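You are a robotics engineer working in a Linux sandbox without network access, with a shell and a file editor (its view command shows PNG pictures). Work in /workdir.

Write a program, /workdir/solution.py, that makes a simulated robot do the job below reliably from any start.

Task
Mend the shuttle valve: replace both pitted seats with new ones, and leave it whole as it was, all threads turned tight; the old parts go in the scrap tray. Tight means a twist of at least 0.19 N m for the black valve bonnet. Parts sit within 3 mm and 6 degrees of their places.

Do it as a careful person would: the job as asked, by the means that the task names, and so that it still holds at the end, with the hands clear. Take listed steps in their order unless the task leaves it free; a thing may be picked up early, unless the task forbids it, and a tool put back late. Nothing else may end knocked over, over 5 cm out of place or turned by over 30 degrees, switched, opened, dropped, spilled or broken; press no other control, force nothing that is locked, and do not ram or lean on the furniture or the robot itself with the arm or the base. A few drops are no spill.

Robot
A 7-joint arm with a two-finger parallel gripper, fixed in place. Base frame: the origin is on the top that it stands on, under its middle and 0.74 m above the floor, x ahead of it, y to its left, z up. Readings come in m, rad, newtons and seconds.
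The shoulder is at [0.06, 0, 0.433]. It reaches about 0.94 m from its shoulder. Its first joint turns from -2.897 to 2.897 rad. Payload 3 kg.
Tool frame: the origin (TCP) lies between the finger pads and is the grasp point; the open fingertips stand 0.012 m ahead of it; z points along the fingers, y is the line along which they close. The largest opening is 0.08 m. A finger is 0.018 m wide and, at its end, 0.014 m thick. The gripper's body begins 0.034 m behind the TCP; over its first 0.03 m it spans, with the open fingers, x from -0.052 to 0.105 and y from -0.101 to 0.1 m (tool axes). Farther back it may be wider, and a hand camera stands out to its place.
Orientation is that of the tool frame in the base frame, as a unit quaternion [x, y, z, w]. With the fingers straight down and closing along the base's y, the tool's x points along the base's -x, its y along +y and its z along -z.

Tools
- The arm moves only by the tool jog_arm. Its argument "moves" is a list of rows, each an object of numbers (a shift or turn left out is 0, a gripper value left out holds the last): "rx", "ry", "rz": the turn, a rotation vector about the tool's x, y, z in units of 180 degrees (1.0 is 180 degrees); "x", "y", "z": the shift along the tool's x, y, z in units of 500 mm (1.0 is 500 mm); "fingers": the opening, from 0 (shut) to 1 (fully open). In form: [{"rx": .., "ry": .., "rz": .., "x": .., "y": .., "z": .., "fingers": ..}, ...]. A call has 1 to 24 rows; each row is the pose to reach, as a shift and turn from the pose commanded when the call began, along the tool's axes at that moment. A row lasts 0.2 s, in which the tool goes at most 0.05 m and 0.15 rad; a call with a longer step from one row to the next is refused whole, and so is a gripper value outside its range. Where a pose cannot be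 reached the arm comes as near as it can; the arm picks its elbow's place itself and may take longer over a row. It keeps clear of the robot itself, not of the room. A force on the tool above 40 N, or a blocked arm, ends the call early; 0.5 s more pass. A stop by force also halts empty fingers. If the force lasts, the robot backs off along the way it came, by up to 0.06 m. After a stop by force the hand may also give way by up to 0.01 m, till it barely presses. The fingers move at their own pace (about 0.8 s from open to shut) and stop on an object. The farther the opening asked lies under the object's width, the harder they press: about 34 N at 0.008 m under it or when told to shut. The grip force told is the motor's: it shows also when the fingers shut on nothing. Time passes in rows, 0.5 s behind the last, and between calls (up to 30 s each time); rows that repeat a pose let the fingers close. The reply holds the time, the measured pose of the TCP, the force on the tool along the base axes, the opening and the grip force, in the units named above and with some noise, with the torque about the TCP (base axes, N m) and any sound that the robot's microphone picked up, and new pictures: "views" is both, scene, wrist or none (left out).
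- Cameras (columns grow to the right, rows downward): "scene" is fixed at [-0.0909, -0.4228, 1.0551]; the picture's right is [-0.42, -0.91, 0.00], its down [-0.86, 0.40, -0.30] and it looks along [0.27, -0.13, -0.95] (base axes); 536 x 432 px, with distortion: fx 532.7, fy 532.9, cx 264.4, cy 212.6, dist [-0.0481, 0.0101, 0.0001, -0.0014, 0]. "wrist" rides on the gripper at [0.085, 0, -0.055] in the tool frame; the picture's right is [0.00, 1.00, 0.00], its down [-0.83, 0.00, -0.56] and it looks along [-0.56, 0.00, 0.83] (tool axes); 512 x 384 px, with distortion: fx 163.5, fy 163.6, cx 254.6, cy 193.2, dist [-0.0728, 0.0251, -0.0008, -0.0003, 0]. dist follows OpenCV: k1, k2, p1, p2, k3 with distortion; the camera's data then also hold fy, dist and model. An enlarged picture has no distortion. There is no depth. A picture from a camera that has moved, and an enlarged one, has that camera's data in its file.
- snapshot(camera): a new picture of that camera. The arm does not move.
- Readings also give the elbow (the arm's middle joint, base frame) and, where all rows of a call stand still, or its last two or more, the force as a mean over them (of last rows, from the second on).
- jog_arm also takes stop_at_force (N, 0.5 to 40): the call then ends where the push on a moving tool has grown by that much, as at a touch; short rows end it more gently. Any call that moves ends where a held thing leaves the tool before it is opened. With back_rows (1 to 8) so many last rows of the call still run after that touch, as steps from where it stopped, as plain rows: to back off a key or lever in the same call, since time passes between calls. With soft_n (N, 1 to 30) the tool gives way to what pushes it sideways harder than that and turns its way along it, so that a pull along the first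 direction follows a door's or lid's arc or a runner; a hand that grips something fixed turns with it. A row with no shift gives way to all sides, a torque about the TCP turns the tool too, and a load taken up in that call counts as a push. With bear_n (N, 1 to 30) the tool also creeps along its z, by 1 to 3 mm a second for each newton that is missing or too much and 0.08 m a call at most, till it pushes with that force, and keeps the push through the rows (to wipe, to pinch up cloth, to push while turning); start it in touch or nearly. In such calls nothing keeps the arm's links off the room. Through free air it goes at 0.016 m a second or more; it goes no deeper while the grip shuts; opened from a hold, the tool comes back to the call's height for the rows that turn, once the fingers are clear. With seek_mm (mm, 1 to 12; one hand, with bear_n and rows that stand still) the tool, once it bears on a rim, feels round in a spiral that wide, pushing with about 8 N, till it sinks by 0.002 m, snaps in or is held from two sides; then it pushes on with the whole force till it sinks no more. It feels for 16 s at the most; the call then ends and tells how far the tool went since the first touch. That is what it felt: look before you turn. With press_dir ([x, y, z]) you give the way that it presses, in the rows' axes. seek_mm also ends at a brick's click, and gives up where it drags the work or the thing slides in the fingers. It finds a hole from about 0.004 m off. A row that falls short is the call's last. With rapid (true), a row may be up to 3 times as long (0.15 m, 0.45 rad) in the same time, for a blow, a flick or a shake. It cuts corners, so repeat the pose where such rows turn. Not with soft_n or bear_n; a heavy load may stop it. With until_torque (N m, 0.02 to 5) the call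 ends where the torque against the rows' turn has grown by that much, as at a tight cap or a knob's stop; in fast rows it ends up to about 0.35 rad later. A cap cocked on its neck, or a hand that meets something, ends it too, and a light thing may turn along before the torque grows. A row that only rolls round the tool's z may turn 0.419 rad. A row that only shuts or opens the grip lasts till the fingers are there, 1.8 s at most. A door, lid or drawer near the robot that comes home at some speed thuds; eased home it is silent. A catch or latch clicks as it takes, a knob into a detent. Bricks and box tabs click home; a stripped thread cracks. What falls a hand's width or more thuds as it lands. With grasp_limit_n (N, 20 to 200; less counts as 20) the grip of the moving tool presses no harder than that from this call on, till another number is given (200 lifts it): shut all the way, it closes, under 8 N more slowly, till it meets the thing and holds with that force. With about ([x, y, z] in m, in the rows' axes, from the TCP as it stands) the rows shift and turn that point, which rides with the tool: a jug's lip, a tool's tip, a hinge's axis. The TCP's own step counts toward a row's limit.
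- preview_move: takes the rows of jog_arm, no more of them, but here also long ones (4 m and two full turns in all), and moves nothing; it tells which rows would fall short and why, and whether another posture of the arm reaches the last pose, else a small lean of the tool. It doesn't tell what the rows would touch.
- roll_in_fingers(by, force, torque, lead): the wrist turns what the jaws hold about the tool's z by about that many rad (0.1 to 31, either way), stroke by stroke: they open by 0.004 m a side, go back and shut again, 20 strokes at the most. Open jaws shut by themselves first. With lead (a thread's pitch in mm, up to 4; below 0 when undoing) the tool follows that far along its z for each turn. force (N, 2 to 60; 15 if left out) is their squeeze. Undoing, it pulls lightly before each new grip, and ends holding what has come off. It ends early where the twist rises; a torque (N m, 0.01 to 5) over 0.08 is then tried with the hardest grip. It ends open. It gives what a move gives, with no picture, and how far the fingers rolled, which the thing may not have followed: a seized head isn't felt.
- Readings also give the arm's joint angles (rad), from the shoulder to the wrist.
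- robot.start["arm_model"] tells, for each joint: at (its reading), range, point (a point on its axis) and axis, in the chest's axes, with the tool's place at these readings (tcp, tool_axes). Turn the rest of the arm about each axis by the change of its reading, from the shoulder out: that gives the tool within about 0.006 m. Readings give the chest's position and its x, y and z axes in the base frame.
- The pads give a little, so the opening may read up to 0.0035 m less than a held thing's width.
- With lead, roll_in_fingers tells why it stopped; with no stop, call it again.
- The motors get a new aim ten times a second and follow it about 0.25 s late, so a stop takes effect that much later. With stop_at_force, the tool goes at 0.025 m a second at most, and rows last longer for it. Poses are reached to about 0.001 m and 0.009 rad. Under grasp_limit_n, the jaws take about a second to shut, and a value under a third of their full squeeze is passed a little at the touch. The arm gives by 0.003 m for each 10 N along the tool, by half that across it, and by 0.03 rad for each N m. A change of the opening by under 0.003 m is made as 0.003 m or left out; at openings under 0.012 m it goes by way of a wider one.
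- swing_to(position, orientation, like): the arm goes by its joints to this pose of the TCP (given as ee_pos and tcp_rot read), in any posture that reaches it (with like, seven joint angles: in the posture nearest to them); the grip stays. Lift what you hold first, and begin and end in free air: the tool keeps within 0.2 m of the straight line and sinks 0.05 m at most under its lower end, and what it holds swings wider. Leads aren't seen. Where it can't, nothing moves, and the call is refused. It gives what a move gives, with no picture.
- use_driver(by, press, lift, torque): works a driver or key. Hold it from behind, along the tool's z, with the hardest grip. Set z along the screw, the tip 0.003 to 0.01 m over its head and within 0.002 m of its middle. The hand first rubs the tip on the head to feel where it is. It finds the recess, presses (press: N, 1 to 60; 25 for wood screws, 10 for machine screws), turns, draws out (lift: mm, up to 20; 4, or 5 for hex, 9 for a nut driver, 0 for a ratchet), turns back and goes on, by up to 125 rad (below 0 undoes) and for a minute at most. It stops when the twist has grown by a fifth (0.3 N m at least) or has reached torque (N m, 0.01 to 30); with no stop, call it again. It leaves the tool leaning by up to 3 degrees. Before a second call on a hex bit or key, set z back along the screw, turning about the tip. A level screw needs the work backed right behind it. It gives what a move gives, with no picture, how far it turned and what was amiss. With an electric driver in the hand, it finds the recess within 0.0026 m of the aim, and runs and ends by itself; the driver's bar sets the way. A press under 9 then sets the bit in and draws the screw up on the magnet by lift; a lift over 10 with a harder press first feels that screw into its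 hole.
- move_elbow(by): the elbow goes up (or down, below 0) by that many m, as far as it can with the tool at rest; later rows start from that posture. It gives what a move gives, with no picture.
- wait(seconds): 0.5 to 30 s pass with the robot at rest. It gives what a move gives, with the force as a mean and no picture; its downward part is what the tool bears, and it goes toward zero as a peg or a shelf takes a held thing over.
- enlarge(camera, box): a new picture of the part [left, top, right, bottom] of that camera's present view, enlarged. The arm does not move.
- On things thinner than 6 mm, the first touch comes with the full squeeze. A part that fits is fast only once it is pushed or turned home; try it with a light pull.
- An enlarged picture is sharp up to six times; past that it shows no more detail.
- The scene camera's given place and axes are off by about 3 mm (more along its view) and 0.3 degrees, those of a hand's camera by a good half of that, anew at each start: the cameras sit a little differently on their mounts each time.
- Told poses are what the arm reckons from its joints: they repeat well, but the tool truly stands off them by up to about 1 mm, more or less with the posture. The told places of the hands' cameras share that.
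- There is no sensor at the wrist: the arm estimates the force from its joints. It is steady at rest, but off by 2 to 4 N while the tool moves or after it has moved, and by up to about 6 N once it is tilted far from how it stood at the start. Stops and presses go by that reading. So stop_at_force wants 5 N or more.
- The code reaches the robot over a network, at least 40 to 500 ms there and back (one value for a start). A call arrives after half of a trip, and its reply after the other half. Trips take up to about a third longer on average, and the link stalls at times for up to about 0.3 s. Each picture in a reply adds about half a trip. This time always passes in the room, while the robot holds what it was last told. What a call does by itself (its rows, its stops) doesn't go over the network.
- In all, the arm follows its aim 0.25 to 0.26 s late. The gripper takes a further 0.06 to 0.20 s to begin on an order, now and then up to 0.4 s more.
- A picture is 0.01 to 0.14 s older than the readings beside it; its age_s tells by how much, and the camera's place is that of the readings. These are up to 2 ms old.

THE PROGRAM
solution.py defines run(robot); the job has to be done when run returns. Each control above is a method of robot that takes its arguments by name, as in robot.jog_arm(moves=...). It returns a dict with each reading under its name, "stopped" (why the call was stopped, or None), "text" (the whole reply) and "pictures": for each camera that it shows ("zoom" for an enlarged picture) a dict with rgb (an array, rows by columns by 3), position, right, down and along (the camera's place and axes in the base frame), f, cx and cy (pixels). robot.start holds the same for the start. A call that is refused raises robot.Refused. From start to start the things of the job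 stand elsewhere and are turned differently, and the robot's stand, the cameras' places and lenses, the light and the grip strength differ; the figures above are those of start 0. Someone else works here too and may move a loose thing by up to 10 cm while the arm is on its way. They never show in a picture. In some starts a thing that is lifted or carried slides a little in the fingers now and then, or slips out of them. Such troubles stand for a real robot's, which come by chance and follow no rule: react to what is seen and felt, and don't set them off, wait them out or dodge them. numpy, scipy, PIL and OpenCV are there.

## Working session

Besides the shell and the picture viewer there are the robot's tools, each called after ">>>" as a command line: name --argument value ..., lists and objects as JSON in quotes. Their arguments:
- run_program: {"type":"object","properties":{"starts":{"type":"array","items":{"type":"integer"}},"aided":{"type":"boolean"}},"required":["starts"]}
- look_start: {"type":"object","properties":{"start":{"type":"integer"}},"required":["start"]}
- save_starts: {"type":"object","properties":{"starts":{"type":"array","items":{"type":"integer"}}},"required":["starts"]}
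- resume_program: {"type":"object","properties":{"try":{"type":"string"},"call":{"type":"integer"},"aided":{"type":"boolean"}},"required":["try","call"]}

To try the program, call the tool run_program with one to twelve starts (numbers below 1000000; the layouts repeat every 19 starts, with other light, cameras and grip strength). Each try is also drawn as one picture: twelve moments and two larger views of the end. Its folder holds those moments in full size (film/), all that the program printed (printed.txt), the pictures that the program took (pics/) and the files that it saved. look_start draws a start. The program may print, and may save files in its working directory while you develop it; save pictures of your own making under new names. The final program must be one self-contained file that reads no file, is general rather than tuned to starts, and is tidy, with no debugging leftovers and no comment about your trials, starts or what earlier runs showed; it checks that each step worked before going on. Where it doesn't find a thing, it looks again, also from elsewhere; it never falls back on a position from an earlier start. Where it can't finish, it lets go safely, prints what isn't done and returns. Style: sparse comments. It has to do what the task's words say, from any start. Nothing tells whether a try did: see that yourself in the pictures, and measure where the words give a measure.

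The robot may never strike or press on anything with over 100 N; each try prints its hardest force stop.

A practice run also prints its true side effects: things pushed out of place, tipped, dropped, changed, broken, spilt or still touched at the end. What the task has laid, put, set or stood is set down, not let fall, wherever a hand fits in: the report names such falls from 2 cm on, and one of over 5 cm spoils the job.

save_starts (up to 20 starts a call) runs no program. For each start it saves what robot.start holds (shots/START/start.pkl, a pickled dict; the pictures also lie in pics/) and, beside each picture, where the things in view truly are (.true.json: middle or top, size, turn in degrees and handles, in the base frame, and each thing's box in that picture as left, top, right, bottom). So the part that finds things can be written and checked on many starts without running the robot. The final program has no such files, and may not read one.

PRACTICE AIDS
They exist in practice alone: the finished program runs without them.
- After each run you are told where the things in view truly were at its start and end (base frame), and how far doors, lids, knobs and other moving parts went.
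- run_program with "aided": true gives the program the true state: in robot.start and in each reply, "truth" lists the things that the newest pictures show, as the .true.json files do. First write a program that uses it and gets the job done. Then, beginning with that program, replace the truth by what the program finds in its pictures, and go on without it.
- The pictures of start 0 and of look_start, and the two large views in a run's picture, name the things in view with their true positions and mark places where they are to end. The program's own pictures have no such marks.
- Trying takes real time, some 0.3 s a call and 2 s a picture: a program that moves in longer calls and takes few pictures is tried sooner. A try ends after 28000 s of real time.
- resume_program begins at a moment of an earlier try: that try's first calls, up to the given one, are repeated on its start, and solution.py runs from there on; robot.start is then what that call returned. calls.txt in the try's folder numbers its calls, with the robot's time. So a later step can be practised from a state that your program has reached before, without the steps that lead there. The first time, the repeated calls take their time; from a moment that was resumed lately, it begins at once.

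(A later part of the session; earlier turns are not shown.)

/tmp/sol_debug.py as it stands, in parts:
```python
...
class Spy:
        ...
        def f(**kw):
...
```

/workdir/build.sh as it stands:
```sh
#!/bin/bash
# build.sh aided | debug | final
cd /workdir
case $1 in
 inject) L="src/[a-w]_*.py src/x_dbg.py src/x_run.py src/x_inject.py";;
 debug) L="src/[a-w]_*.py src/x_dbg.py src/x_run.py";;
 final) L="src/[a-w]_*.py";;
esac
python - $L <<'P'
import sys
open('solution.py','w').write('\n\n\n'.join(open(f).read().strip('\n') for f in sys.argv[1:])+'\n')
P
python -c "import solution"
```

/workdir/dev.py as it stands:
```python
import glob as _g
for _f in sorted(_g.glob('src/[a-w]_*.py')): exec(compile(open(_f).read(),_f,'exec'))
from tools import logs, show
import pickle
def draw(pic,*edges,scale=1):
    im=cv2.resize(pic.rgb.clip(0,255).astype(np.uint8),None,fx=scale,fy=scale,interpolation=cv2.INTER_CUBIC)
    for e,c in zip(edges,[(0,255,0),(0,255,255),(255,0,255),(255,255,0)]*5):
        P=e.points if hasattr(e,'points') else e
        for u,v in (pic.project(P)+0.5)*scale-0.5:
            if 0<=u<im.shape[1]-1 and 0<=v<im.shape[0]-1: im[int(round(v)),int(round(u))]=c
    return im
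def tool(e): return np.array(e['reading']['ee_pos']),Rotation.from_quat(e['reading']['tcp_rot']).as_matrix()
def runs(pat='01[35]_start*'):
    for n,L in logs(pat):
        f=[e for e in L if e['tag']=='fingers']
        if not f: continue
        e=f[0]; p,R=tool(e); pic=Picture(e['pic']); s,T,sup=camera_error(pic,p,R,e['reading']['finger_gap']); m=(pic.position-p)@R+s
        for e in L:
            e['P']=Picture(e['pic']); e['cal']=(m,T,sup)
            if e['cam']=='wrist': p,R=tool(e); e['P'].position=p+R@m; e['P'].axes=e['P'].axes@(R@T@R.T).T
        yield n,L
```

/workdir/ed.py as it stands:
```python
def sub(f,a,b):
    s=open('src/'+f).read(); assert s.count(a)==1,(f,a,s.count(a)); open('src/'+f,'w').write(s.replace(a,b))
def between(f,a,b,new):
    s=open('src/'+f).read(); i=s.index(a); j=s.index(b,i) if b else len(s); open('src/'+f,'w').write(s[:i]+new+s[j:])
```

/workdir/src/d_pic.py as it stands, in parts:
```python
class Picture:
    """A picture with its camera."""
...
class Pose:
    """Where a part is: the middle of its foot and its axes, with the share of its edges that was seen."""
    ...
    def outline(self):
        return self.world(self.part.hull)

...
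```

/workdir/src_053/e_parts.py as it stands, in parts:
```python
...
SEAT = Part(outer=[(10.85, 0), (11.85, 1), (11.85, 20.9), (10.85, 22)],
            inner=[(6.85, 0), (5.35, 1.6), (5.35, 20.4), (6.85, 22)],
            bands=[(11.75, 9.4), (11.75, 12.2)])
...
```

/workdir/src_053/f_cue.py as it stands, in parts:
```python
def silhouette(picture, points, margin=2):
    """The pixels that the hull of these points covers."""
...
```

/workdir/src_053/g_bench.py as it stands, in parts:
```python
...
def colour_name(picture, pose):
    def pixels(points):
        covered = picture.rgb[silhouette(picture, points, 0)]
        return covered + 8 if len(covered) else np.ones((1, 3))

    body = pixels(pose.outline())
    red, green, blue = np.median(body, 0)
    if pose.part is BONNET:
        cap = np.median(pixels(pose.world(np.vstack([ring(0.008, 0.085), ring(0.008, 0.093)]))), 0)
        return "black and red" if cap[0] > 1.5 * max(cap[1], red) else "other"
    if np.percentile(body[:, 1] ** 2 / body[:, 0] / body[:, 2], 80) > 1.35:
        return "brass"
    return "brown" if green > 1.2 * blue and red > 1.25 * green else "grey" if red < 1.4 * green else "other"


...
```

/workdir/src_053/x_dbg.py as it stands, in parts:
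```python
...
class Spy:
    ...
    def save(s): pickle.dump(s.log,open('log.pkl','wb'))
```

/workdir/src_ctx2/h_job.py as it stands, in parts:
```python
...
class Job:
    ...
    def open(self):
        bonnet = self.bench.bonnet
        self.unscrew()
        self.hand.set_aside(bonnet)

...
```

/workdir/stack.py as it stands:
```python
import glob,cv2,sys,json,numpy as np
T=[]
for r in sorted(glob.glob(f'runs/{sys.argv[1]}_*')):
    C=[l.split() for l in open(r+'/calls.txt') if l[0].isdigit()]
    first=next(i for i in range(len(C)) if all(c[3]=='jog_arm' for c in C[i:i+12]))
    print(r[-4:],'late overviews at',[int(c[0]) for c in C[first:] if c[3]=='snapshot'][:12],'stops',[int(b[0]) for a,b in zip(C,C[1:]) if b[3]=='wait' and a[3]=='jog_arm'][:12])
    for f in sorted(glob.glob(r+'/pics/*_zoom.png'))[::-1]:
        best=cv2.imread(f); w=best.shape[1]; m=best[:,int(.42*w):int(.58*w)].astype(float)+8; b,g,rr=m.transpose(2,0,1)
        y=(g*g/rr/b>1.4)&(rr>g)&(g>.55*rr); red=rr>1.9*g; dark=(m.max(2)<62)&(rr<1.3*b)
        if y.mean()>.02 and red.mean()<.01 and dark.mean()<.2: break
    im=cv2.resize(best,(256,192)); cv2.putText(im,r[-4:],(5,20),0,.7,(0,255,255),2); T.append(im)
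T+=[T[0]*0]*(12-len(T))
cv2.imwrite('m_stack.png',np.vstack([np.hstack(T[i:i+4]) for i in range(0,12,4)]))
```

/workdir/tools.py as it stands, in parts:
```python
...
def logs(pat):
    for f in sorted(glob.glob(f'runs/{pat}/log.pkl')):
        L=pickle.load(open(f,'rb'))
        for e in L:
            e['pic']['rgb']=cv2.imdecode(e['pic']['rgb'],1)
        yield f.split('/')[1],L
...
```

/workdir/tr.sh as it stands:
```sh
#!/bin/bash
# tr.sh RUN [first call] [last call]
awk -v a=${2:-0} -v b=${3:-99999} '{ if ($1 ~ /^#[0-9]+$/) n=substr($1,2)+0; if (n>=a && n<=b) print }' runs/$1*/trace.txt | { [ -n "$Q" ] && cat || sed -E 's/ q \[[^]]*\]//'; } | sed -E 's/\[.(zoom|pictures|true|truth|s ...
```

View /workdir/m.png

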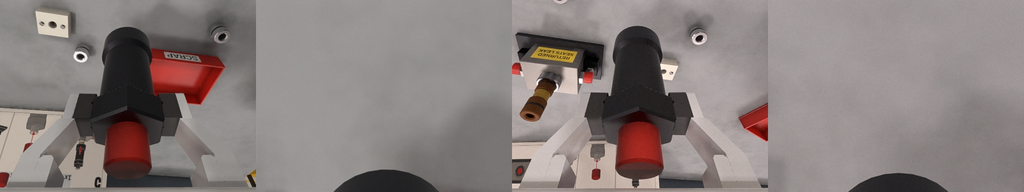

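```bash
cd /workdir && cp solution.py final_055.py && rm -rf src_055 && cp -r src src_055 && ./build.sh debug
```

```text
(no output)
```

>>> run_program --starts '[350,351,352,353,354,355,356,357,358,359,360,361]' --aided true

```text
start 350: the program ran to its end; ended at 547 s after 330 calls; force stops 0; side effects: none; picture: runs/056_start350/film.png
truly, at the start (base frame, m): new seat middle [0.689, 0.447, 0.011], turned 85.0 degrees; new seat middle [0.433, 0.234, 0.011], turned 147.0 degrees; black valve bonnet middle [0.31, 0.255, 0.099], turned 180.0 degrees; red bonnet cap middle [0.31, 0.255, 0.139], turned 180.0 degrees; scrap tray top [0.764, 0.176, 0.004], turned -174.0 degrees
truly, at the end (base frame, m): black valve bonnet middle [0.31, 0.255, 0.099], turned -170.0 degrees; red bonnet cap middle [0.31, 0.255, 0.139], turned -170.0 degrees; pitted seat middle [0.737, 0.187, 0.015], turned 136.0 degrees; pitted seat middle [0.742, 0.145, 0.015], turned 145.0 degrees; scrap tray top [0.764, 0.176, 0.004], turned -174.0 degrees; scrap tray middle [0.764, 0.176, 0.014], turned -174.0 degrees; shuttle valve leaflet middle [0.508, -0.133, 0.133], turned 173.0 degrees
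The valve is mended.

start 351: the program ran to its end; ended at 574 s after 355 calls; force stops 0; side effects: none; picture: runs/056_start351/film.png
truly, at the start (base frame, m): new seat middle [0.381, 0.327, 0.011], turned -176.0 degrees; new seat middle [0.682, 0.424, 0.011], turned -125.0 degrees; black valve bonnet middle [0.392, 0.117, 0.099], turned -135.0 degrees; red bonnet cap middle [0.392, 0.117, 0.139], turned -135.0 degrees; scrap tray top [0.825, 0.298, 0.004], turned -143.0 degrees; shuttle valve leaflet middle [0.653, -0.063, 0.133], turned -132.0 degrees
truly, at the end (base frame, m): black valve bonnet middle [0.392, 0.117, 0.099], turned -10.0 degrees; red bonnet cap middle [0.392, 0.117, 0.139], turned -10.0 degrees; pitted seat middle [0.82, 0.294, 0.015], turned 34.0 degrees; pitted seat middle [0.787, 0.268, 0.015], turned 152.0 degrees; scrap tray top [0.825, 0.298, 0.004], turned -143.0 degrees; scrap tray middle [0.825, 0.298, 0.014], turned -143.0 degrees; shuttle valve leaflet middle [0.653, -0.063, 0.133], turned -132.0 degrees
found new upper seat [620.0, 484.0, 11.0] tilt 0 # 222
The valve is mended.

start 352: the program ran to its end; ended at 597 s after 340 calls; force stops 0; side effects: none; picture: runs/056_start352/film.png
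truly, at the start (base frame, m): new seat middle [0.269, -0.248, 0.011], turned 151.0 degrees; new seat middle [0.049, -0.535, 0.011], turned -91.0 degrees; black valve bonnet middle [0.145, -0.69, 0.099], turned -90.0 degrees; red bonnet cap middle [0.145, -0.69, 0.139], turned -90.0 degrees; scrap tray top [0.014, -0.369, 0.004], turned -48.0 degrees; scrap tray middle [0.014, -0.369, 0.014], turned -48.0 degrees
truly, at the end (base frame, m): black valve bonnet middle [0.145, -0.69, 0.099], turned 20.0 degrees; red bonnet cap middle [0.145, -0.69, 0.139], turned 20.0 degrees; pitted seat middle [0.008, -0.407, 0.015], turned -67.0 degrees; pitted seat middle [0.03, -0.388, 0.015], turned -97.0 degrees; scrap tray top [0.014, -0.369, 0.004], turned -48.0 degrees; scrap tray middle [0.014, -0.369, 0.014], turned -48.0 degrees
The valve is mended.

start 353: the program ran to its end; ended at 805 s after 404 calls; force stops 0; side effects: none; picture: runs/056_start353/film.png
truly, at the start (base frame, m): new seat middle [0.221, 0.702, 0.011], turned -95.0 degrees; new seat middle [0.252, 0.52, 0.011], turned -175.0 degrees; black valve bonnet middle [0.145, 0.31, 0.099], turned -90.0 degrees; red bonnet cap middle [0.145, 0.31, 0.139], turned -90.0 degrees; scrap tray top [0.014, 0.585, 0.004], turned 177.0 degrees; scrap tray middle [0.014, 0.585, 0.014], turned 177.0 degrees
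truly, at the end (base frame, m): black valve bonnet middle [0.145, 0.31, 0.099], turned -60.0 degrees; pitted seat middle [0.038, 0.585, 0.015], turned -172.0 degrees; pitted seat middle [-0.011, 0.588, 0.015], turned -93.0 degrees; scrap tray top [0.014, 0.585, 0.004], turned 177.0 degrees; scrap tray middle [0.014, 0.585, 0.014], turned 177.0 degrees; shuttle valve leaflet middle [0.411, 0.564, 0.133], turned -92.0 degrees
!! insert new upper seat a part slipped out of the fingers # 231
found new upper seat [253.0, 0.0, 12.0] tilt 90 # 245
The valve is mended.

start 354: the program ran to its end; ended at 592 s after 326 calls; force stops 0; side effects: none; picture: runs/056_start354/film.png
truly, at the start (base frame, m): new seat middle [0.087, -0.573, 0.011], turned 55.0 degrees; new seat middle [0.19, -0.36, 0.011], turned -102.0 degrees; black valve bonnet middle [0.145, -0.69, 0.099], turned -90.0 degrees; red bonnet cap middle [0.145, -0.69, 0.139], turned -90.0 degrees; scrap tray top [0.273, -0.154, 0.004], turned -74.0 degrees
truly, at the end (base frame, m): black valve bonnet middle [0.145, -0.69, 0.099], turned -100.0 degrees; red bonnet cap middle [0.145, -0.69, 0.139], turned -100.0 degrees; pitted seat middle [0.306, -0.171, 0.015], turned 36.0 degrees; pitted seat middle [0.287, -0.201, 0.015], turned -2.0 degrees; scrap tray top [0.273, -0.154, 0.004], turned -74.0 degrees; scrap tray middle [0.273, -0.154, 0.014], turned -74.0 degrees; shuttle valve leaflet middle [0.403, -0.585, 0.133], turned -69.0 degrees
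The valve is mended.

start 355: the program ran to its end; ended at 616 s after 353 calls; force stops 0; side effects: none; picture: runs/056_start355/film.png
truly, at the start (base frame, m): new seat middle [0.323, -0.552, 0.011], turned 151.0 degrees; new seat middle [0.323, -0.366, 0.011], turned 147.0 degrees; black valve bonnet middle [0.152, -0.286, 0.099], turned 135.0 degrees; red bonnet cap middle [0.152, -0.286, 0.139], turned 135.0 degrees; scrap tray top [0.4, -0.725, 0.004], turned 159.0 degrees
truly, at the end (base frame, m): black valve bonnet middle [0.152, -0.286, 0.099], turned -170.0 degrees; pitted seat middle [0.39, -0.721, 0.015], turned -105.0 degrees; pitted seat middle [0.387, -0.691, 0.015], turned -166.0 degrees; scrap tray top [0.4, -0.725, 0.004], turned 159.0 degrees; scrap tray middle [0.4, -0.725, 0.014], turned 159.0 degrees; shuttle valve leaflet middle [0.0, -0.58, 0.133], turned 154.0 degrees
The valve is mended.

start 356: the program ran to its end; ended at 601 s after 369 calls; force stops 0; side effects: none; picture: runs/056_start356/film.png
truly, at the start (base frame, m): new seat middle [0.184, -0.65, 0.011], turned 109.0 degrees; new seat middle [0.042, -0.531, 0.011], turned -123.0 degrees; black valve bonnet middle [0.308, -0.668, 0.099], turned -45.0 degrees; red bonnet cap middle [0.308, -0.668, 0.139], turned -45.0 degrees; scrap tray top [0.219, -0.418, 0.004], turned 83.0 degrees; shuttle valve leaflet middle [0.497, -0.287, 0.133], turned -52.0 degrees; scrap tray middle [0.219, -0.418, 0.014], turned 83.0 degrees
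truly, at the end (base frame, m): black valve bonnet middle [0.308, -0.668, 0.099], turned 60.0 degrees; red bonnet cap middle [0.308, -0.668, 0.139], turned 60.0 degrees; pitted seat middle [0.221, -0.394, 0.015], turned -92.0 degrees; pitted seat middle [0.215, -0.444, 0.015], turned -52.0 degrees; scrap tray top [0.219, -0.418, 0.004], turned 83.0 degrees; scrap tray middle [0.219, -0.418, 0.014], turned 83.0 degrees; shuttle valve leaflet middle [0.497, -0.287, 0.133], turned -52.0 degrees
found bonnet [307.0, -668.0, 99.0] tilt 0 # 346
The valve is mended.

start 357: the program ran to its end; ended at 598 s after 340 calls; force stops 0; side effects: none; picture: runs/056_start357/film.png
truly, at the start (base frame, m): new seat middle [0.295, 0.168, 0.011], turned -159.0 degrees; new seat middle [0.273, 0.227, 0.011], turned 29.0 degrees; black valve bonnet middle [0.527, 0.449, 0.099], turned 45.0 degrees; red bonnet cap middle [0.527, 0.449, 0.139], turned 45.0 degrees; scrap tray top [0.501, 0.192, 0.004], turned 111.0 degrees; shuttle valve leaflet middle [0.204, 0.534, 0.133], turned 53.0 degrees
truly, at the end (base frame, m): black valve bonnet middle [0.527, 0.449, 0.099], turned 150.0 degrees; red bonnet cap middle [0.527, 0.449, 0.139], turned 150.0 degrees; pitted seat middle [0.494, 0.214, 0.015], turned 26.0 degrees; pitted seat middle [0.519, 0.147, 0.015], turned 7.0 degrees; scrap tray top [0.501, 0.192, 0.004], turned 111.0 degrees; scrap tray middle [0.501, 0.192, 0.014], turned 111.0 degrees
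The valve is mended.

start 358: the program ran to its end; ended at 796 s after 447 calls; force stops 0; side effects: none; picture: runs/056_start358/film.png
truly, at the start (base frame, m): new seat middle [0.125, 0.788, 0.011], turned -47.0 degrees; new seat middle [0.18, 0.487, 0.011], turned -22.0 degrees; black valve bonnet middle [0.145, 0.36, 0.099], turned -90.0 degrees; red bonnet cap middle [0.145, 0.36, 0.139], turned -90.0 degrees; scrap tray top [0.298, 0.634, 0.004], turned -174.0 degrees
truly, at the end (base frame, m): black valve bonnet middle [0.145, 0.36, 0.099], turned 20.0 degrees; red bonnet cap middle [0.145, 0.36, 0.139], turned 20.0 degrees; pitted seat middle [0.314, 0.637, 0.015], turned -114.0 degrees; pitted seat middle [0.291, 0.608, 0.016], turned 97.0 degrees; scrap tray top [0.301, 0.635, 0.004], turned -175.0 degrees; scrap tray middle [0.301, 0.635, 0.014], turned -175.0 degrees; shuttle valve leaflet middle [0.57, 0.492, 0.133], turned -93.0 degrees
!! discard old upper seat a part slipped out of the fingers # 112
found old upper seat [143.0, 785.0, 12.0] tilt 90 # 122
!! pick new upper seat the hand cannot get at the new upper seat # 259
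found new upper seat [176.0, 487.0, 11.0] tilt 0 # 291
The valve is mended.

start 359: the program ran to its end; ended at 601 s after 328 calls; force stops 0; side effects: none; picture: runs/056_start359/film.png
truly, at the start (base frame, m): new seat middle [0.182, -0.468, 0.011], turned -46.0 degrees; new seat middle [0.109, -0.263, 0.011], turned -24.0 degrees; black valve bonnet middle [0.145, -0.69, 0.099], turned -90.0 degrees; red bonnet cap middle [0.145, -0.69, 0.139], turned -90.0 degrees; scrap tray top [0.21, -0.304, 0.004], turned -89.0 degrees
truly, at the end (base frame, m): black valve bonnet middle [0.145, -0.69, 0.099], turned 10.0 degrees; red bonnet cap middle [0.145, -0.69, 0.139], turned 10.0 degrees; pitted seat middle [0.197, -0.33, 0.015], turned -70.0 degrees; pitted seat middle [0.226, -0.33, 0.015], turned -70.0 degrees; scrap tray top [0.21, -0.304, 0.004], turned -89.0 degrees; scrap tray middle [0.21, -0.304, 0.014], turned -89.0 degrees; shuttle valve leaflet middle [0.462, -0.601, 0.133], turned -87.0 degrees
The valve is mended.

start 360: the program ran to its end; ended at 529 s after 334 calls; force stops 0; side effects: none; picture: runs/056_start360/film.png
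truly, at the start (base frame, m): new seat middle [0.4, 0.52, 0.011], turned 32.0 degrees; new seat middle [0.197, 0.761, 0.011], turned 106.0 degrees; black valve bonnet middle [0.195, 0.36, 0.099], turned -90.0 degrees; red bonnet cap middle [0.195, 0.36, 0.139], turned -90.0 degrees; scrap tray top [0.058, 0.604, 0.004], turned 139.0 degrees
truly, at the end (base frame, m): black valve bonnet middle [0.195, 0.36, 0.099], turned -70.0 degrees; red bonnet cap middle [0.195, 0.36, 0.139], turned -70.0 degrees; pitted seat middle [0.086, 0.581, 0.015], turned -142.0 degrees; pitted seat middle [0.04, 0.62, 0.015], turned -61.0 degrees; scrap tray top [0.058, 0.604, 0.004], turned 139.0 degrees; scrap tray middle [0.058, 0.604, 0.014], turned 139.0 degrees
!! pick new lower seat a part slipped out of the fingers # 158
found new lower seat [399.0, 518.0, 11.0] tilt 0 # 167
The valve is mended.

start 361: the program ran to its end; ended at 740 s after 379 calls; force stops 0; side effects: none; picture: runs/056_start361/film.png
truly, at the start (base frame, m): new seat middle [0.02, -0.413, 0.011], turned -48.0 degrees; new seat middle [0.147, -0.275, 0.011], turned 82.0 degrees; black valve bonnet middle [0.145, -0.69, 0.099], turned -90.0 degrees; red bonnet cap middle [0.145, -0.69, 0.139], turned -90.0 degrees; scrap tray top [0.287, -0.236, 0.004], turned -125.0 degrees; shuttle valve leaflet middle [0.489, -0.419, 0.133], turned -90.0 degrees; scrap tray middle [0.287, -0.236, 0.014], turned -125.0 degrees
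truly, at the end (base frame, m): black valve bonnet middle [0.145, -0.69, 0.099], turned 10.0 degrees; red bonnet cap middle [0.145, -0.69, 0.139], turned 10.0 degrees; pitted seat middle [0.296, -0.272, 0.015], turned -145.0 degrees; pitted seat middle [0.259, -0.276, 0.015], turned -46.0 degrees; scrap tray top [0.287, -0.236, 0.004], turned -125.0 degrees; scrap tray middle [0.287, -0.236, 0.014], turned -125.0 degrees; shuttle valve leaflet middle [0.489, -0.419, 0.133], turned -90.0 degrees
found new lower seat [31.0, -353.0, 11.0] tilt 0 # 177
The valve is mended.
```

```bash
cd /workdir && W=125 ./tr.sh 056_start356 333 362 | sed -E 's/ F \[[^]]*\]//'; echo; grep -n "^==\|^!!" runs/056_start358/trace.txt | sed -n '28,52p' | tr '\n' ' '; W=125 ./tr.sh 056_start358 250 260 | sed -E 's/ F \[[^]]*\]//'; grep -n "match SEAT" runs/056_start358/trace.txt | head -8 | cut -c1-130
```

```text
 #333 jog_a [0.3071,-0.6676,0.1232] g 0.0562  
 #334 jog_a [0.3079,-0.6675,0.1768] g 0.0562  
 match BONNET sup 0.31 foot [306.4,-669.0,53.8] d [-1.3,-1.2,-0.2] tilt 0.0 yaw -116.6 g/b 1.00 
 #336 jog_a [0.3075,-0.6669,0.2272] g 0.0562  
 #337 jog_a [0.3075,-0.6678,0.2284] g 0.0799  
== search bonnet
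 #338 swing [0.2757,-0.5818,0.3397] g 0.0799  
 #339 wait [0.2756,-0.5819,0.3396] g 0.0799  
 match BONNET sup 0.26 foot [314.8,-747.2,20.8] d [25.6,37.8,1.0] tilt 89.8 yaw 62.0 g/b 1.02 ANY
 match BONNET sup 0.32 foot [304.2,-738.3,30.6] d [1.2,-1.7,1.8] tilt 90.8 yaw 46.3 g/b 1.02 
 match BONNET sup 0.45 foot [312.4,-672.2,24.9] d [37.1,-32.8,31.1] tilt 5.5 yaw -3.1 g/b 1.01 ANY
 match BONNET sup 0.50 foot [313.0,-683.8,20.1] d [0.4,-5.9,0.1] tilt 0.0 yaw 2.0 g/b 1.00 
 match BONNET sup 0.70 foot [305.9,-666.1,55.8] d [-1.8,0.9,24.3] tilt 0.1 yaw -0.3 g/b 1.00 ANY
 match BONNET sup 0.69 foot [306.3,-666.7,55.7] d [0.3,-0.8,-0.0] tilt 0.0 yaw -5.8 g/b 1.00 
== inspect bonnet 
 #344 swing [0.3065,-0.6667,0.2289] g 0.0799  
 #345 wait [0.3066,-0.6669,0.2284] g 0.0799  
 match BONNET sup 0.71 foot [307.3,-667.3,52.5] d [1.0,-0.7,23.3] tilt 0.2 yaw -0.1 g/b 1.00 ANY
 match BONNET sup 0.71 foot [307.4,-667.6,52.4] d [0.1,-0.2,-0.0] tilt 0.0 yaw -0.2 g/b 1.00 
== reach 
 #347 jog_a [0.3066,-0.6669,0.2284] g 0.0559  
 #348 swing [0.3071,-0.6675,0.2057] g 0.0559  
 #349 wait [0.3072,-0.6675,0.2057] g 0.0559  
 match BONNET sup 0.60 foot [307.9,-667.2,52.4] d [0.5,0.4,-0.0] tilt 0.0 yaw -0.4 g/b 1.00 
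 #351 jog_a [0.3083,-0.6676,0.1706] g 0.0559  
 match BONNET sup 0.64 foot [308.0,-667.4,52.4] d [0.0,-0.2,0.0] tilt 0.0 yaw -0.3 g/b 1.00 
 #353 jog_a [0.3081,-0.6674,0.1705] g 0.0559  
 #354 jog_a [0.3081,-0.6673,0.1203] g 0.0559  
== screw_down
 #355 jog_a [0.3076,-0.667,0.1205] g 0.036  
 #356 jog_a [0.3081,-0.6665,0.1207] g 0.0382  
 #357 jog_a [0.3081,-0.6666,0.1207] g 0.0562  
 #358 jog_a [0.3075,-0.6671,0.1767] g 0.0562  
 match BONNET sup 0.46 foot [306.9,-667.9,53.6] d [-1.1,-0.5,-0.4] tilt 0.0 yaw -117.9 g/b 1.00 
 #360 jog_a [0.3081,-0.6673,0.2269] g 0.0562  
== doubt 
 #361 jog_a [0.3083,-0.6674,0.2269] g 0.0799  
== inspect old lower seat 
 #362 swing [0.307,-0.6668,0.2867] g 0.0799  

203:== discard old upper seat 209:== lower    213:== let_go old upper seat  218:== pick shuttle  230:== insert shuttle  237:== lower   241:== let_go shuttle  246:== pick old lower seat  258:== discard old lower seat 266:== lower    270:== let_go old lower seat  275:== pick new lower seat  286:== insert new lower seat  294:== lower   298:== let_go new lower seat  303:== pick shuttle  315:== insert shuttle  322:== lower   326:== let_go shuttle  331:== pick new upper seat  332:!! pick the hand cannot get at the new upper seat 333:== withdraw 335:== doubt  337:== inspect shuttle  342:== inspect new upper seat   #250 jog_a [0.1452,0.3597,0.1498] g 0.0089  
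 match SHUTTLE sup 0.76 foot [144.1,359.4,110.4] d [-0.3,-0.2,5.1] tilt 0.4 yaw 90.0 g/b 2.10 
 match SHUTTLE sup 0.75 foot [144.1,359.3,110.4] d [-0.0,-0.0,-0.0] tilt 0.4 yaw 90.0 g/b 2.10 
 match SEAT sup 0.79 foot [144.9,359.5,58.3] d [0.4,-0.6,0.1] tilt 0.0 yaw 19.8 g/b 1.02 
== lower  
 #253 jog_a [0.1461,0.3604,0.1276] g 0.0089  
 #254 jog_a [0.1457,0.3601,0.1088] g 0.0089  
 #255 jog_a [0.1457,0.3599,0.1061] g 0.0089  
== let_go shuttle 
 #256 jog_a [0.1457,0.36,0.1061] g 0.0238  
 #257 jog_a [0.1455,0.3597,0.1416] g 0.0238  
 match SHUTTLE sup 0.62 foot [144.8,359.8,67.0] d [-0.1,0.3,0.0] tilt 0.0 yaw 90.0 g/b 2.13 
 #259 jog_a [0.1462,0.3596,0.1962] g 0.0238  
== pick new upper seat 
!! pick the hand cannot get at the new upper seat
== withdraw
 #260 jog_a [0.1464,0.3599,0.2] g 0.0238  
== doubt 
22:     match SEAT sup 0.61 foot [180.9, 488.0, 1.6] d [-4.8, 1.5, -2.0] tilt 4.4 yaw -0.3 g/b 1.03 ANY
23:     match SEAT sup 0.44 foot [179.8, 488.0, -0.0] d [-0.3, -0.1, -0.0] tilt 0.0 yaw -0.3 g/b 1.03 
24:     match SEAT sup 0.34 foot [128.6, 518.9, 16.1] d [-6.3, -10.7, -2.6] tilt 85.9 yaw 90.3 g/b 1.10 ANY
25:     match SEAT sup 0.27 foot [128.9, 518.0, 27.9] d [0.3, 0.3, 0.2] tilt 85.9 yaw 90.1 g/b 1.10 
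26:     match SEAT sup 0.65 foot [125.1, 788.8, -0.7] d [-9.9, -7.5, -4.3] tilt 1.6 yaw -0.0 g/b 1.02 ANY
27:     match SEAT sup 0.65 foot [124.9, 788.7, -0.0] d [-0.1, 0.4, -0.0] tilt 0.0 yaw -0.0 g/b 1.02 
31:     match SEAT sup 0.71 foot [124.8, 788.7, -0.3] d [-0.0, 0.0, -3.8] tilt 0.1 yaw 0.0 g/b 1.02 ANY
32:     match SEAT sup 0.71 foot [124.9, 788.6, -0.1] d [0.0, 0.0, -0.1] tilt 0.0 yaw 0.0 g/b 1.02 
```

```bash
cd /workdir && W=125 ./tr.sh 056_start358 260 312 | sed -E 's/ F \[[^]]*\]//' | grep -v "wait\|ANY" | head -60; grep -n "let_go bonnet" -A4 runs/056_start358/trace.txt | grep match | cut -c1-120
```

```text
 #260 jog_a [0.1464,0.3599,0.2] g 0.0238  
== doubt 
 #261 jog_a [0.1464,0.3598,0.1997] g 0.0799  
== inspect shuttle 
 #262 swing [0.1448,0.3598,0.186] g 0.0799  
 match SHUTTLE sup 0.63 foot [145.1,359.9,67.0] d [-0.3,-0.1,0.0] tilt 0.0 yaw 0.0 g/b 2.25 
== inspect new upper seat 
 #265 swing [0.116,0.4108,0.13] g 0.0799  
 match SEAT sup 0.31 foot [125.2,429.3,20.6] d [0.5,-0.4,0.7] tilt 89.0 yaw -89.4 g/b 1.00 
== search new upper seat
 #268 swing [0.1181,0.4283,0.2134] g 0.0799  
 #269 swing [0.1157,0.4103,0.3401] g 0.0799  
 match SEAT sup 0.41 foot [176.4,487.4,-0.0] d [-0.4,-0.3,-0.0] tilt 0.0 yaw 0.2 g/b 1.03 
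 match SEAT sup 0.35 foot [124.2,404.9,21.2] d [-0.2,-0.3,1.6] tilt 83.7 yaw 87.9 g/b 1.00 
 match SEAT sup 0.43 foot [161.1,398.7,68.0] d [0.2,1.6,-0.8] tilt 80.6 yaw 90.1 g/b 1.00 
 match SEAT sup 0.38 foot [143.3,352.4,96.2] d [-2.7,-4.3,-1.1] tilt 23.3 yaw 112.6 g/b 1.30 
 match SEAT sup 0.59 foot [126.9,391.4,31.9] d [0.3,-0.3,-0.6] tilt 91.6 yaw 177.2 g/b 1.06 
 match SEAT sup 0.00 foot [131.6,339.5,20.0] d [-4.1,-4.1,0.0] tilt 0.0 yaw 0.0 g/b 1.07 
 match SEAT sup 0.38 foot [152.4,305.1,18.3] d [0.1,-0.0,-0.4] tilt 68.6 yaw 177.6 g/b 1.04 
 match SEAT sup 0.37 foot [219.0,486.3,7.2] d [0.6,-0.2,0.0] tilt 41.3 yaw 55.0 g/b 0.98 
 match SEAT sup 0.34 foot [151.2,542.9,28.5] d [0.5,-0.5,0.3] tilt 90.6 yaw 179.0 g/b 1.10 
 match SEAT sup 0.28 foot [-116.2,235.7,9.6] d [1.2,0.1,-0.2] tilt 58.8 yaw -179.6 g/b 1.02 
 match SEAT sup 0.30 foot [249.7,523.9,11.0] d [-0.1,-0.0,-0.0] tilt 72.5 yaw 109.8 g/b 1.13 
 match SEAT sup 0.02 foot [-224.5,384.0,4.6] d [-0.9,-0.2,0.0] tilt 24.9 yaw 12.2 g/b 1.06 
 match SEAT sup 0.42 foot [486.5,295.1,12.4] d [1.9,-0.4,0.4] tilt 88.8 yaw -95.6 g/b 1.03 
 match SEAT sup 0.26 foot [214.6,593.8,29.9] d [1.0,-2.5,-0.7] tilt 70.8 yaw 5.7 g/b 1.08 
 match SEAT sup 0.40 foot [273.6,608.8,11.5] d [-0.1,0.2,0.0] tilt 43.4 yaw -30.2 g/b 1.49 
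 match SEAT sup 0.34 foot [218.3,653.3,30.7] d [0.4,-3.5,0.2] tilt 68.1 yaw 4.9 g/b 1.15 
 match SEAT sup 0.27 foot [715.6,170.4,10.6] d [-0.2,-0.4,0.1] tilt 68.1 yaw -125.7 g/b 0.50 
== inspect new upper seat 
== inspect new upper seat 
 #289 swing [0.1765,0.487,0.1301] g 0.0799  
 match SEAT sup 0.73 foot [176.2,486.6,-0.0] d [0.0,0.0,-0.0] tilt 0.0 yaw -0.0 g/b 1.02 
== pick bonnet 
 #292 jog_a [0.1764,0.4872,0.1302] g 0.0558  
 #293 swing [0.2295,0.4999,0.1782] g 0.0558  
 match BONNET sup 0.61 foot [229.7,500.5,-0.4] d [0.3,0.3,-0.1] tilt 0.0 yaw 19.7 g/b 1.00 
 #296 jog_a [0.2296,0.5009,0.1232] g 0.0558  
 match BONNET sup 0.58 foot [229.8,500.7,-0.6] d [0.0,0.1,-0.2] tilt 0.0 yaw 19.8 g/b 1.00 
 #298 jog_a [0.2294,0.5009,0.1131] g 0.0558  
 #299 jog_a [0.2303,0.5006,0.067] g 0.0558  
 #300 jog_a [0.23,0.5009,0.0672] g 0.036  
 #301 jog_a [0.2305,0.5005,0.0823] g 0.036  
 #302 jog_a [0.2299,0.5005,0.1786] g 0.036  
== set_aside bonnet
 #303 swing [0.1101,0.6802,0.1776] g 0.036  
 match BONNET sup 0.62 foot [110.1,679.8,110.2] d [-0.1,-0.2,5.2] tilt 0.2 yaw 30.1 g/b 1.01 
 match BONNET sup 0.62 foot [110.1,679.9,110.3] d [-0.0,-0.1,0.1] tilt 0.3 yaw 30.0 g/b 1.01 
== is_bare 
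 -> True
== lower  
 #307 jog_a [0.1103,0.6805,0.0882] g 0.036  
 #308 jog_a [0.1096,0.6798,0.0693] g 0.036  
 #309 jog_a [0.1097,0.6802,0.0675] g 0.036  
== let_go bonnet 
 #310 jog_a [0.1097,0.6801,0.0665] g 0.0498  
 #311 jog_a [0.1096,0.6801,0.1287] g 0.0498  
 match BONNET sup 0.61 foot [109.4,679.5,-0.2] d [-0.6,-0.5,-0.2] tilt 0.0 yaw 30.0 g/b 1.00 
129-     match BONNET sup 0.58 foot [109.6, 669.2, -0.2] d [-0.4, -0.8, -0.2] tilt 0.0 yaw 39.9 g/b 1.00 
189-     match BONNET sup 0.60 foot [229.5, 500.2, -0.3] d [-0.5, 0.2, -0.3] tilt 0.0 yaw 19.7 g/b 1.00 
417-     match BONNET sup 0.61 foot [109.4, 679.5, -0.2] d [-0.6, -0.5, -0.2] tilt 0.0 yaw 30.0 g/b 1.00 
476-     match BONNET sup 0.53 foot [144.6, 359.9, 59.9] d [-0.4, -0.1, -0.1] tilt 0.0 yaw 20.2 g/b 1.00 
```

```bash
cd /workdir && sed -n '18,110p' runs/056_start358/trace.txt | grep -v "wait\|ANY" | sed -E 's/ F \[.*//; s/ d \[[^]]*\]//; s/ t [0-9.]+//; s/^ +//; s/, /,/g' | head -60; cat tools.py | head -30
```

```text
match HOLDER sup 0.71 foot [134.9,541.4,-0.2] tilt 0.0 yaw -89.5 g/b 1.10 
== search new lower seat
#18 swing [0.135,0.5414,0.3402]
match SEAT sup 0.44 foot [179.8,488.0,-0.0] tilt 0.0 yaw -0.3 g/b 1.03 
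match SEAT sup 0.27 foot [128.9,518.0,27.9] tilt 85.9 yaw 90.1 g/b 1.10 
match SEAT sup 0.65 foot [124.9,788.7,-0.0] tilt 0.0 yaw -0.0 g/b 1.02 
== inspect new lower seat 
#24 swing [0.1248,0.7888,0.1297]
match SEAT sup 0.71 foot [124.9,788.6,-0.1] tilt 0.0 yaw 0.0 g/b 1.02 
== search new upper seat
#27 swing [0.1349,0.5411,0.3402]
match SEAT sup 0.42 foot [180.0,487.9,-0.0] tilt 0.0 yaw 0.6 g/b 1.03 
match SEAT sup 0.27 foot [129.1,517.8,27.7] tilt 85.6 yaw 91.9 g/b 1.10 
match SEAT sup 0.47 foot [117.7,433.1,19.8] tilt 83.4 yaw -89.9 g/b 1.00 
match SEAT sup 0.31 foot [152.2,530.5,28.8] tilt 90.5 yaw -176.2 g/b 1.10 
match SEAT sup 0.33 foot [160.6,415.6,19.3] tilt 84.9 yaw -2.4 g/b 0.98 
match SEAT sup 0.32 foot [134.8,406.2,19.7] tilt 90.2 yaw 2.0 g/b 1.08 
match SEAT sup 0.27 foot [217.0,590.7,10.9] tilt 73.9 yaw 5.9 g/b 1.03 
match SEAT sup 0.29 foot [209.9,654.1,10.8] tilt 74.1 yaw 6.7 g/b 1.03 
match SEAT sup 0.03 foot [-216.1,504.4,10.4] tilt 70.1 yaw 99.7 g/b 1.05 
match SEAT sup 0.39 foot [106.3,317.6,19.2] tilt 86.0 yaw 6.3 g/b 1.04 
match SEAT sup 0.28 foot [-114.9,241.6,9.4] tilt 57.1 yaw -179.8 g/b 1.02 
match SEAT sup 0.21 foot [171.1,310.1,15.1] tilt 43.6 yaw -172.8 g/b 1.14 
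match SEAT sup 0.26 foot [365.0,590.1,15.4] tilt 86.2 yaw 107.2 g/b 1.24 
match SEAT sup 0.22 foot [433.5,321.5,8.7] tilt 50.5 yaw -2.7 g/b 1.02 
match SEAT sup 0.31 foot [126.8,810.6,10.9] tilt 72.6 yaw -94.5 g/b 1.02 
match SEAT sup 0.03 foot [97.5,316.4,57.8] tilt 0.0 yaw 0.0 g/b 1.02 
== inspect new upper seat 
#46 swing [0.1293,0.507,0.2063]
#47 swing [0.1179,0.4224,0.1297]
match SEAT sup 0.55 foot [104.7,410.4,20.4] tilt 89.2 yaw -0.0 g/b 1.00 
== reach 
#50 jog_a [0.118,0.4226,0.1298]
#51 swing [0.1225,0.4519,0.1898]
#52 swing [0.1456,0.361,0.2064]
match BONNET sup 0.54 foot [144.9,360.6,53.7] tilt 0.0 yaw -89.9 g/b 1.02 
#55 jog_a [0.1442,0.3607,0.1707]
match BONNET sup 0.56 foot [144.7,360.4,53.5] tilt 0.0 yaw -89.9 g/b 1.00 
#57 jog_a [0.1444,0.3605,0.171]
#58 jog_a [0.1448,0.3607,0.1216]
== unscrew
#59 jog_a [0.1452,0.3606,0.1217]
#60 jog_a [0.1445,0.36,0.1221]
#61 jog_a [0.1449,0.3605,0.1218]
#62 jog_a [0.1448,0.3601,0.1222]
#63 jog_a [0.1449,0.3603,0.1224]
#64 jog_a [0.1448,0.3602,0.1228]
#65 jog_a [0.1447,0.3606,0.1228]
#66 jog_a [0.1445,0.3601,0.1233]
#67 jog_a [0.1451,0.3606,0.1235]
#68 jog_a [0.1445,0.3598,0.124]
#69 jog_a [0.1449,0.3606,0.1246]
#70 jog_a [0.1447,0.3601,0.1251]
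#71 jog_a [0.1449,0.3607,0.1242]
#72 jog_a [0.1444,0.36,0.1247]
#73 jog_a [0.1447,0.3603,0.1244]
#74 jog_a [0.1447,0.3602,0.1249]
#75 jog_a [0.1448,0.3602,0.1264]
#76 jog_a [0.1448,0.3601,0.1269]
#77 jog_a [0.1447,0.3599,0.1259]
import numpy as np, json, cv2, pickle
from PIL import Image
def load(png):
    d=json.load(open(png[:-4]+'.json')); d['rgb']=np.array(Image.open(png).convert('RGB'))
    for k in('position','right','down','along'): d[k]=np.array(d[k],float)
    return d
def proj(c,P):
    d=np.asarray(P,float)-c['position']; z=d@c['along']; x=d@c['right']/z; y=d@c['down']/z
    if 'dist' in c:
        k1,k2,p1,p2,k3=c['dist']; r=x*x+y*y; k=1+k1*r+k2*r*r+k3*r**3
        x,y=x*k+2*p1*x*y+p2*(r+2*x*x), y*k+p1*(r+2*y*y)+2*p2*x*y
    return np.stack([c['cx']+c['f']*x,c['cy']+c.get('fy',c['f'])*y],-1)
def ray(c,u,v):
    K=np.array([[c['f'],0,c['cx']],[0,c.get('fy',c['f']),c['cy']],[0,0,1]])
    x,y=cv2.undistortPoints(np.array([[[u,v]]],float),K,np.array(c.get('dist',[0]*5),float))[0,0]
    return c['along']+x*c['right']+y*c['down']
def at(c,u,v,z):
    d=ray(c,u,v); return c['position']+d*(z-c['position'][2])/d[2]
def ortho(c,ctr,half,z,n=500,grid=0.01):
    g=np.linspace(-half,half,n); X,Y=np.meshgrid(ctr[0]+g,ctr[1]-g)
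    uv=proj(c,np.stack([X,Y,X*0+z],-1)).astype(np.float32)
    im=cv2.remap(c['rgb'],uv[...,0],uv[...,1],cv2.INTER_LINEAR)
    if grid:
        o=im.copy()
        for k in range(-int(half/grid),int(half/grid)+1):
            p=int(round((k*grid+half)/(2*half)*(n-1))); col=(0,255,255) if k%5==0 else (0,160,0)
            cv2.line(o,(p,0),(p,n),col); cv2.line(o,(0,p),(n,p),col)
        im=cv2.addWeighted(im,.7,o,.3,0)
    return Image.fromarray(im)
import glob
```

```bash
cd /workdir && sed -n '30,60p' tools.py; python - <<'P'
from dev import *
for n,L in logs('056_start358'):
    ims=[]
    for e in L:
        if e['n'] in (30,49,32):
            pic=Picture(e['pic']); f=e['fits'][-1]; pic.position=f['cam']; pic.axes=f['cam_axes']
            ims.append(cv2.resize(draw(pic,f['pts']),(420,315)))
    Image=__import__('PIL.Image').Image; Image.fromarray(np.hstack(ims)).save('m.png')
P
```

```text
import glob
def logs(pat):
    for f in sorted(glob.glob(f'runs/{pat}/log.pkl')):
        L=pickle.load(open(f,'rb'))
        for e in L:
            e['pic']['rgb']=cv2.imdecode(e['pic']['rgb'],1)
        yield f.split('/')[1],L
def show(ims,cols,scale=1,out='v/a.png'):
    from mont import mont
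    mont([Image.fromarray(i) if isinstance(i,np.ndarray) else i for i in ims],out,cols,scale)
```

View /workdir/m.png

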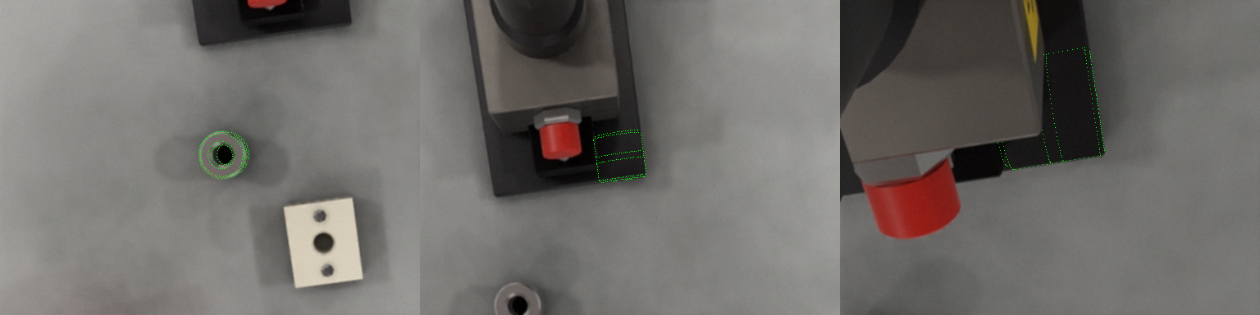

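```bash
cd /workdir && export OMP_NUM_THREADS=1 && cat > t_dark.py <<'P'
from dev import *
R=[]
for n,L in logs('0[345][0-9]_start*'):
    for e in L:
        F=e.get('fits')
        if not F or not e.get('truth') or not any(f['n']>30 for f in F) or F[-1]['part']!='SEAT': continue
        f=F[-1]
        if f['support']<.3: continue
        pic=Picture(e['pic']); pic.position=f['cam']; pic.axes=f['cam_axes']; pose=Pose(SEAT,f['foot'],f['axes'])
        if colour_name(pic,pose)!='grey': continue
        m=silhouette(pic,pose.outline(),0)
        if m.sum()<20: continue
        true=any(t['name']=='new seat' and np.linalg.norm(np.array(t['centre'])-pose.middle)<.008 for t in e['truth'])
        g=pic.rgb[...,1]+8
        R.append((true,f['support'],*(np.percentile(g[m],p)/np.percentile(g,75) for p in(50,75,90)),np.percentile(g[m],75),pose.tilt,n,e['n'],np.linalg.norm(pic.position-pose.middle)))
pickle.dump(R,open('dark.pkl','wb'))
T=np.array([r[1:7] for r in R if r[0]]); F=np.array([r[1:7] for r in R if not r[0]])
print(len(T),len(F)); np.set_printoptions(precision=2,suppress=True,linewidth=150)
for i,nm in enumerate(['sup','p50','p75','p90','abs75']): print(nm,'true',np.percentile(T[:,i],[0,1,5,50]),'false',np.percentile(F[:,i],[10,25,50,75,90]))
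for r in sorted([r for r in R if not r[0] and r[1]>.44],key=lambda r:-r[1])[:25]: print(np.array(r[1:7]),r[7:9],round(r[9],2))
P
time python t_dark.py
```

```text
564 211
sup true [0.31 0.33 0.41 0.65] false [0.31 0.32 0.34 0.38 0.46]
p50 true [0.52 0.57 0.61 0.72] false [0.25 0.32 0.74 1.35 1.41]
p75 true [0.59 0.65 0.69 0.8 ] false [0.32 0.4  0.91 1.37 1.43]
p90 true [0.76 0.79 0.81 0.94] false [0.39 0.51 0.93 1.38 1.44]
abs75 true [ 69.    79.26  95.   124.  ] false [ 46.   60.5 132.  202.5 226. ]
[  0.74   0.86   1.02   1.04 174.     1.55] ('042_start325', 55) 0.49
[  0.72   0.83   0.89   0.91 137.     1.51] ('040_start302', 41) 0.49
[  0.68   0.57   1.06   1.08 151.     1.56] ('038_start209', 190) 0.54
[  0.65   0.79   1.01   1.02 205.     1.59] ('054_start344', 53) 0.49
[  0.65   0.56   1.03   1.07 165.     1.62] ('038_start209', 136) 0.57
[  0.64   0.86   1.04   1.05 177.     1.59] ('030_start97', 53) 0.49
[  0.6    0.84   1.01   1.02 166.     1.59] ('040_start306', 38) 0.49
[  0.59   0.5    0.63   0.65 101.     1.6 ] ('056_start358', 276) 0.4
[  0.58   0.61   1.03   1.05 155.     1.58] ('033_start209', 210) 0.44
[  0.55   0.88   1.04   1.06 200.     1.59] ('033_start211', 42) 0.49
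[  0.55   0.61   1.04   1.05 160.     1.55] ('033_start209', 509) 0.44
[ 0.55  0.25  0.6   0.66 73.    1.56] ('056_start358', 49) 0.18
[ 0.52  0.23  0.3   0.35 39.    1.42] ('030_start101', 51) 0.46
[  0.5    0.48   0.93   0.96 135.     1.51] ('041_start316', 114) 0.43
[  0.5    0.88   1.34   1.36 226.     1.47] ('032_start104', 204) 0.6
[ 0.5   0.37  0.47  0.5  78.    1.48] ('032_start110', 54) 0.53
[ 0.49  0.21  0.36  0.41 59.    1.45] ('054_start348', 29) 0.41
[  0.48   0.48   0.91   0.93 133.     1.52] ('038_start209', 78) 0.44
[ 0.47  0.33  0.46  0.51 46.    1.42] ('054_start342', 32) 0.44
[ 0.47  0.24  0.28  0.3  40.    1.46] ('056_start358', 32) 0.41
[  0.47   0.47   0.9    0.92 132.     1.51] ('033_start209', 565) 0.44
[  0.46   0.9    0.99   1.   198.     1.59] ('030_start98', 264) 0.5
[ 0.46  0.52  0.59  0.98 91.    1.47] ('038_start209', 209) 0.54
[ 0.46  0.24  0.27  0.3  38.    0.77] ('032_start104', 199) 0.47
[  0.45   0.84   0.85   0.86 122.     1.  ] ('038_start209', 158) 0.56
real	0m34.605s
user	0m32.586s
sys	0m1.261s
```

```bash
cd /workdir && export OMP_NUM_THREADS=1 && sed -i 's/np.percentile(g,75) for/np.median(g) for/; s/\[:25\]/[:0]/' t_dark.py && cat >> t_dark.py <<'P'
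print('true low',[(round(r[4],2),r[7][4:],r[8]) for r in sorted([r for r in R if r[0]],key=lambda r:r[4])[:6]])
print('true high p50',np.sort(T[:,1])[-5:])
print('false near',[(round(r[1],2),round(r[4],2),round(r[2],2)) for r in R if not r[0] and r[9]<.3])
print('false <.72',(F[:,3]<.72).sum())
P
python t_dark.py
```

```text
564 211
sup true [0.31 0.33 0.41 0.65] false [0.31 0.32 0.34 0.38 0.46]
p50 true [0.62 0.63 0.65 0.77] false [0.28 0.34 0.78 1.41 1.47]
p75 true [0.69 0.73 0.75 0.86] false [0.34 0.43 0.95 1.44 1.49]
p90 true [0.8  0.82 0.85 0.99] false [0.42 0.56 0.98 1.44 1.5 ]
abs75 true [ 69.    79.26  95.   124.  ] false [ 46.   60.5 132.  202.5 226. ]
true low [(np.float32(0.8), 'start104', 30), (np.float32(0.81), 'start316', 27), (np.float32(0.81), 'start316', 121), (np.float32(0.81), 'start208', 40), (np.float32(0.82), 'start354', 27), (np.float32(0.82), 'start339', 22)]
true high p50 [1.33 1.35 1.35 1.36 1.36]
false near [(np.float64(0.55), np.float32(0.73), np.float32(0.28)), (np.float64(0.31), np.float32(0.5), np.float32(0.31))]
false <.72 71
```

```bash
cd /workdir && python - <<'P'
from ed import *
sub('g_bench.py','''    return "brown" if green > 1.2 * blue and red > 1.25 * green else "grey" if red < 1.4 * green else "other"
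''','''    if green > 1.2 * blue and red > 1.25 * green:
        return "brown"
    return "grey" if red < 1.4 * green and green > 0.45 * np.median(picture.rgb[..., 1]) else "other"
''')
P
./build.sh debug
```

```text
(no output)
```

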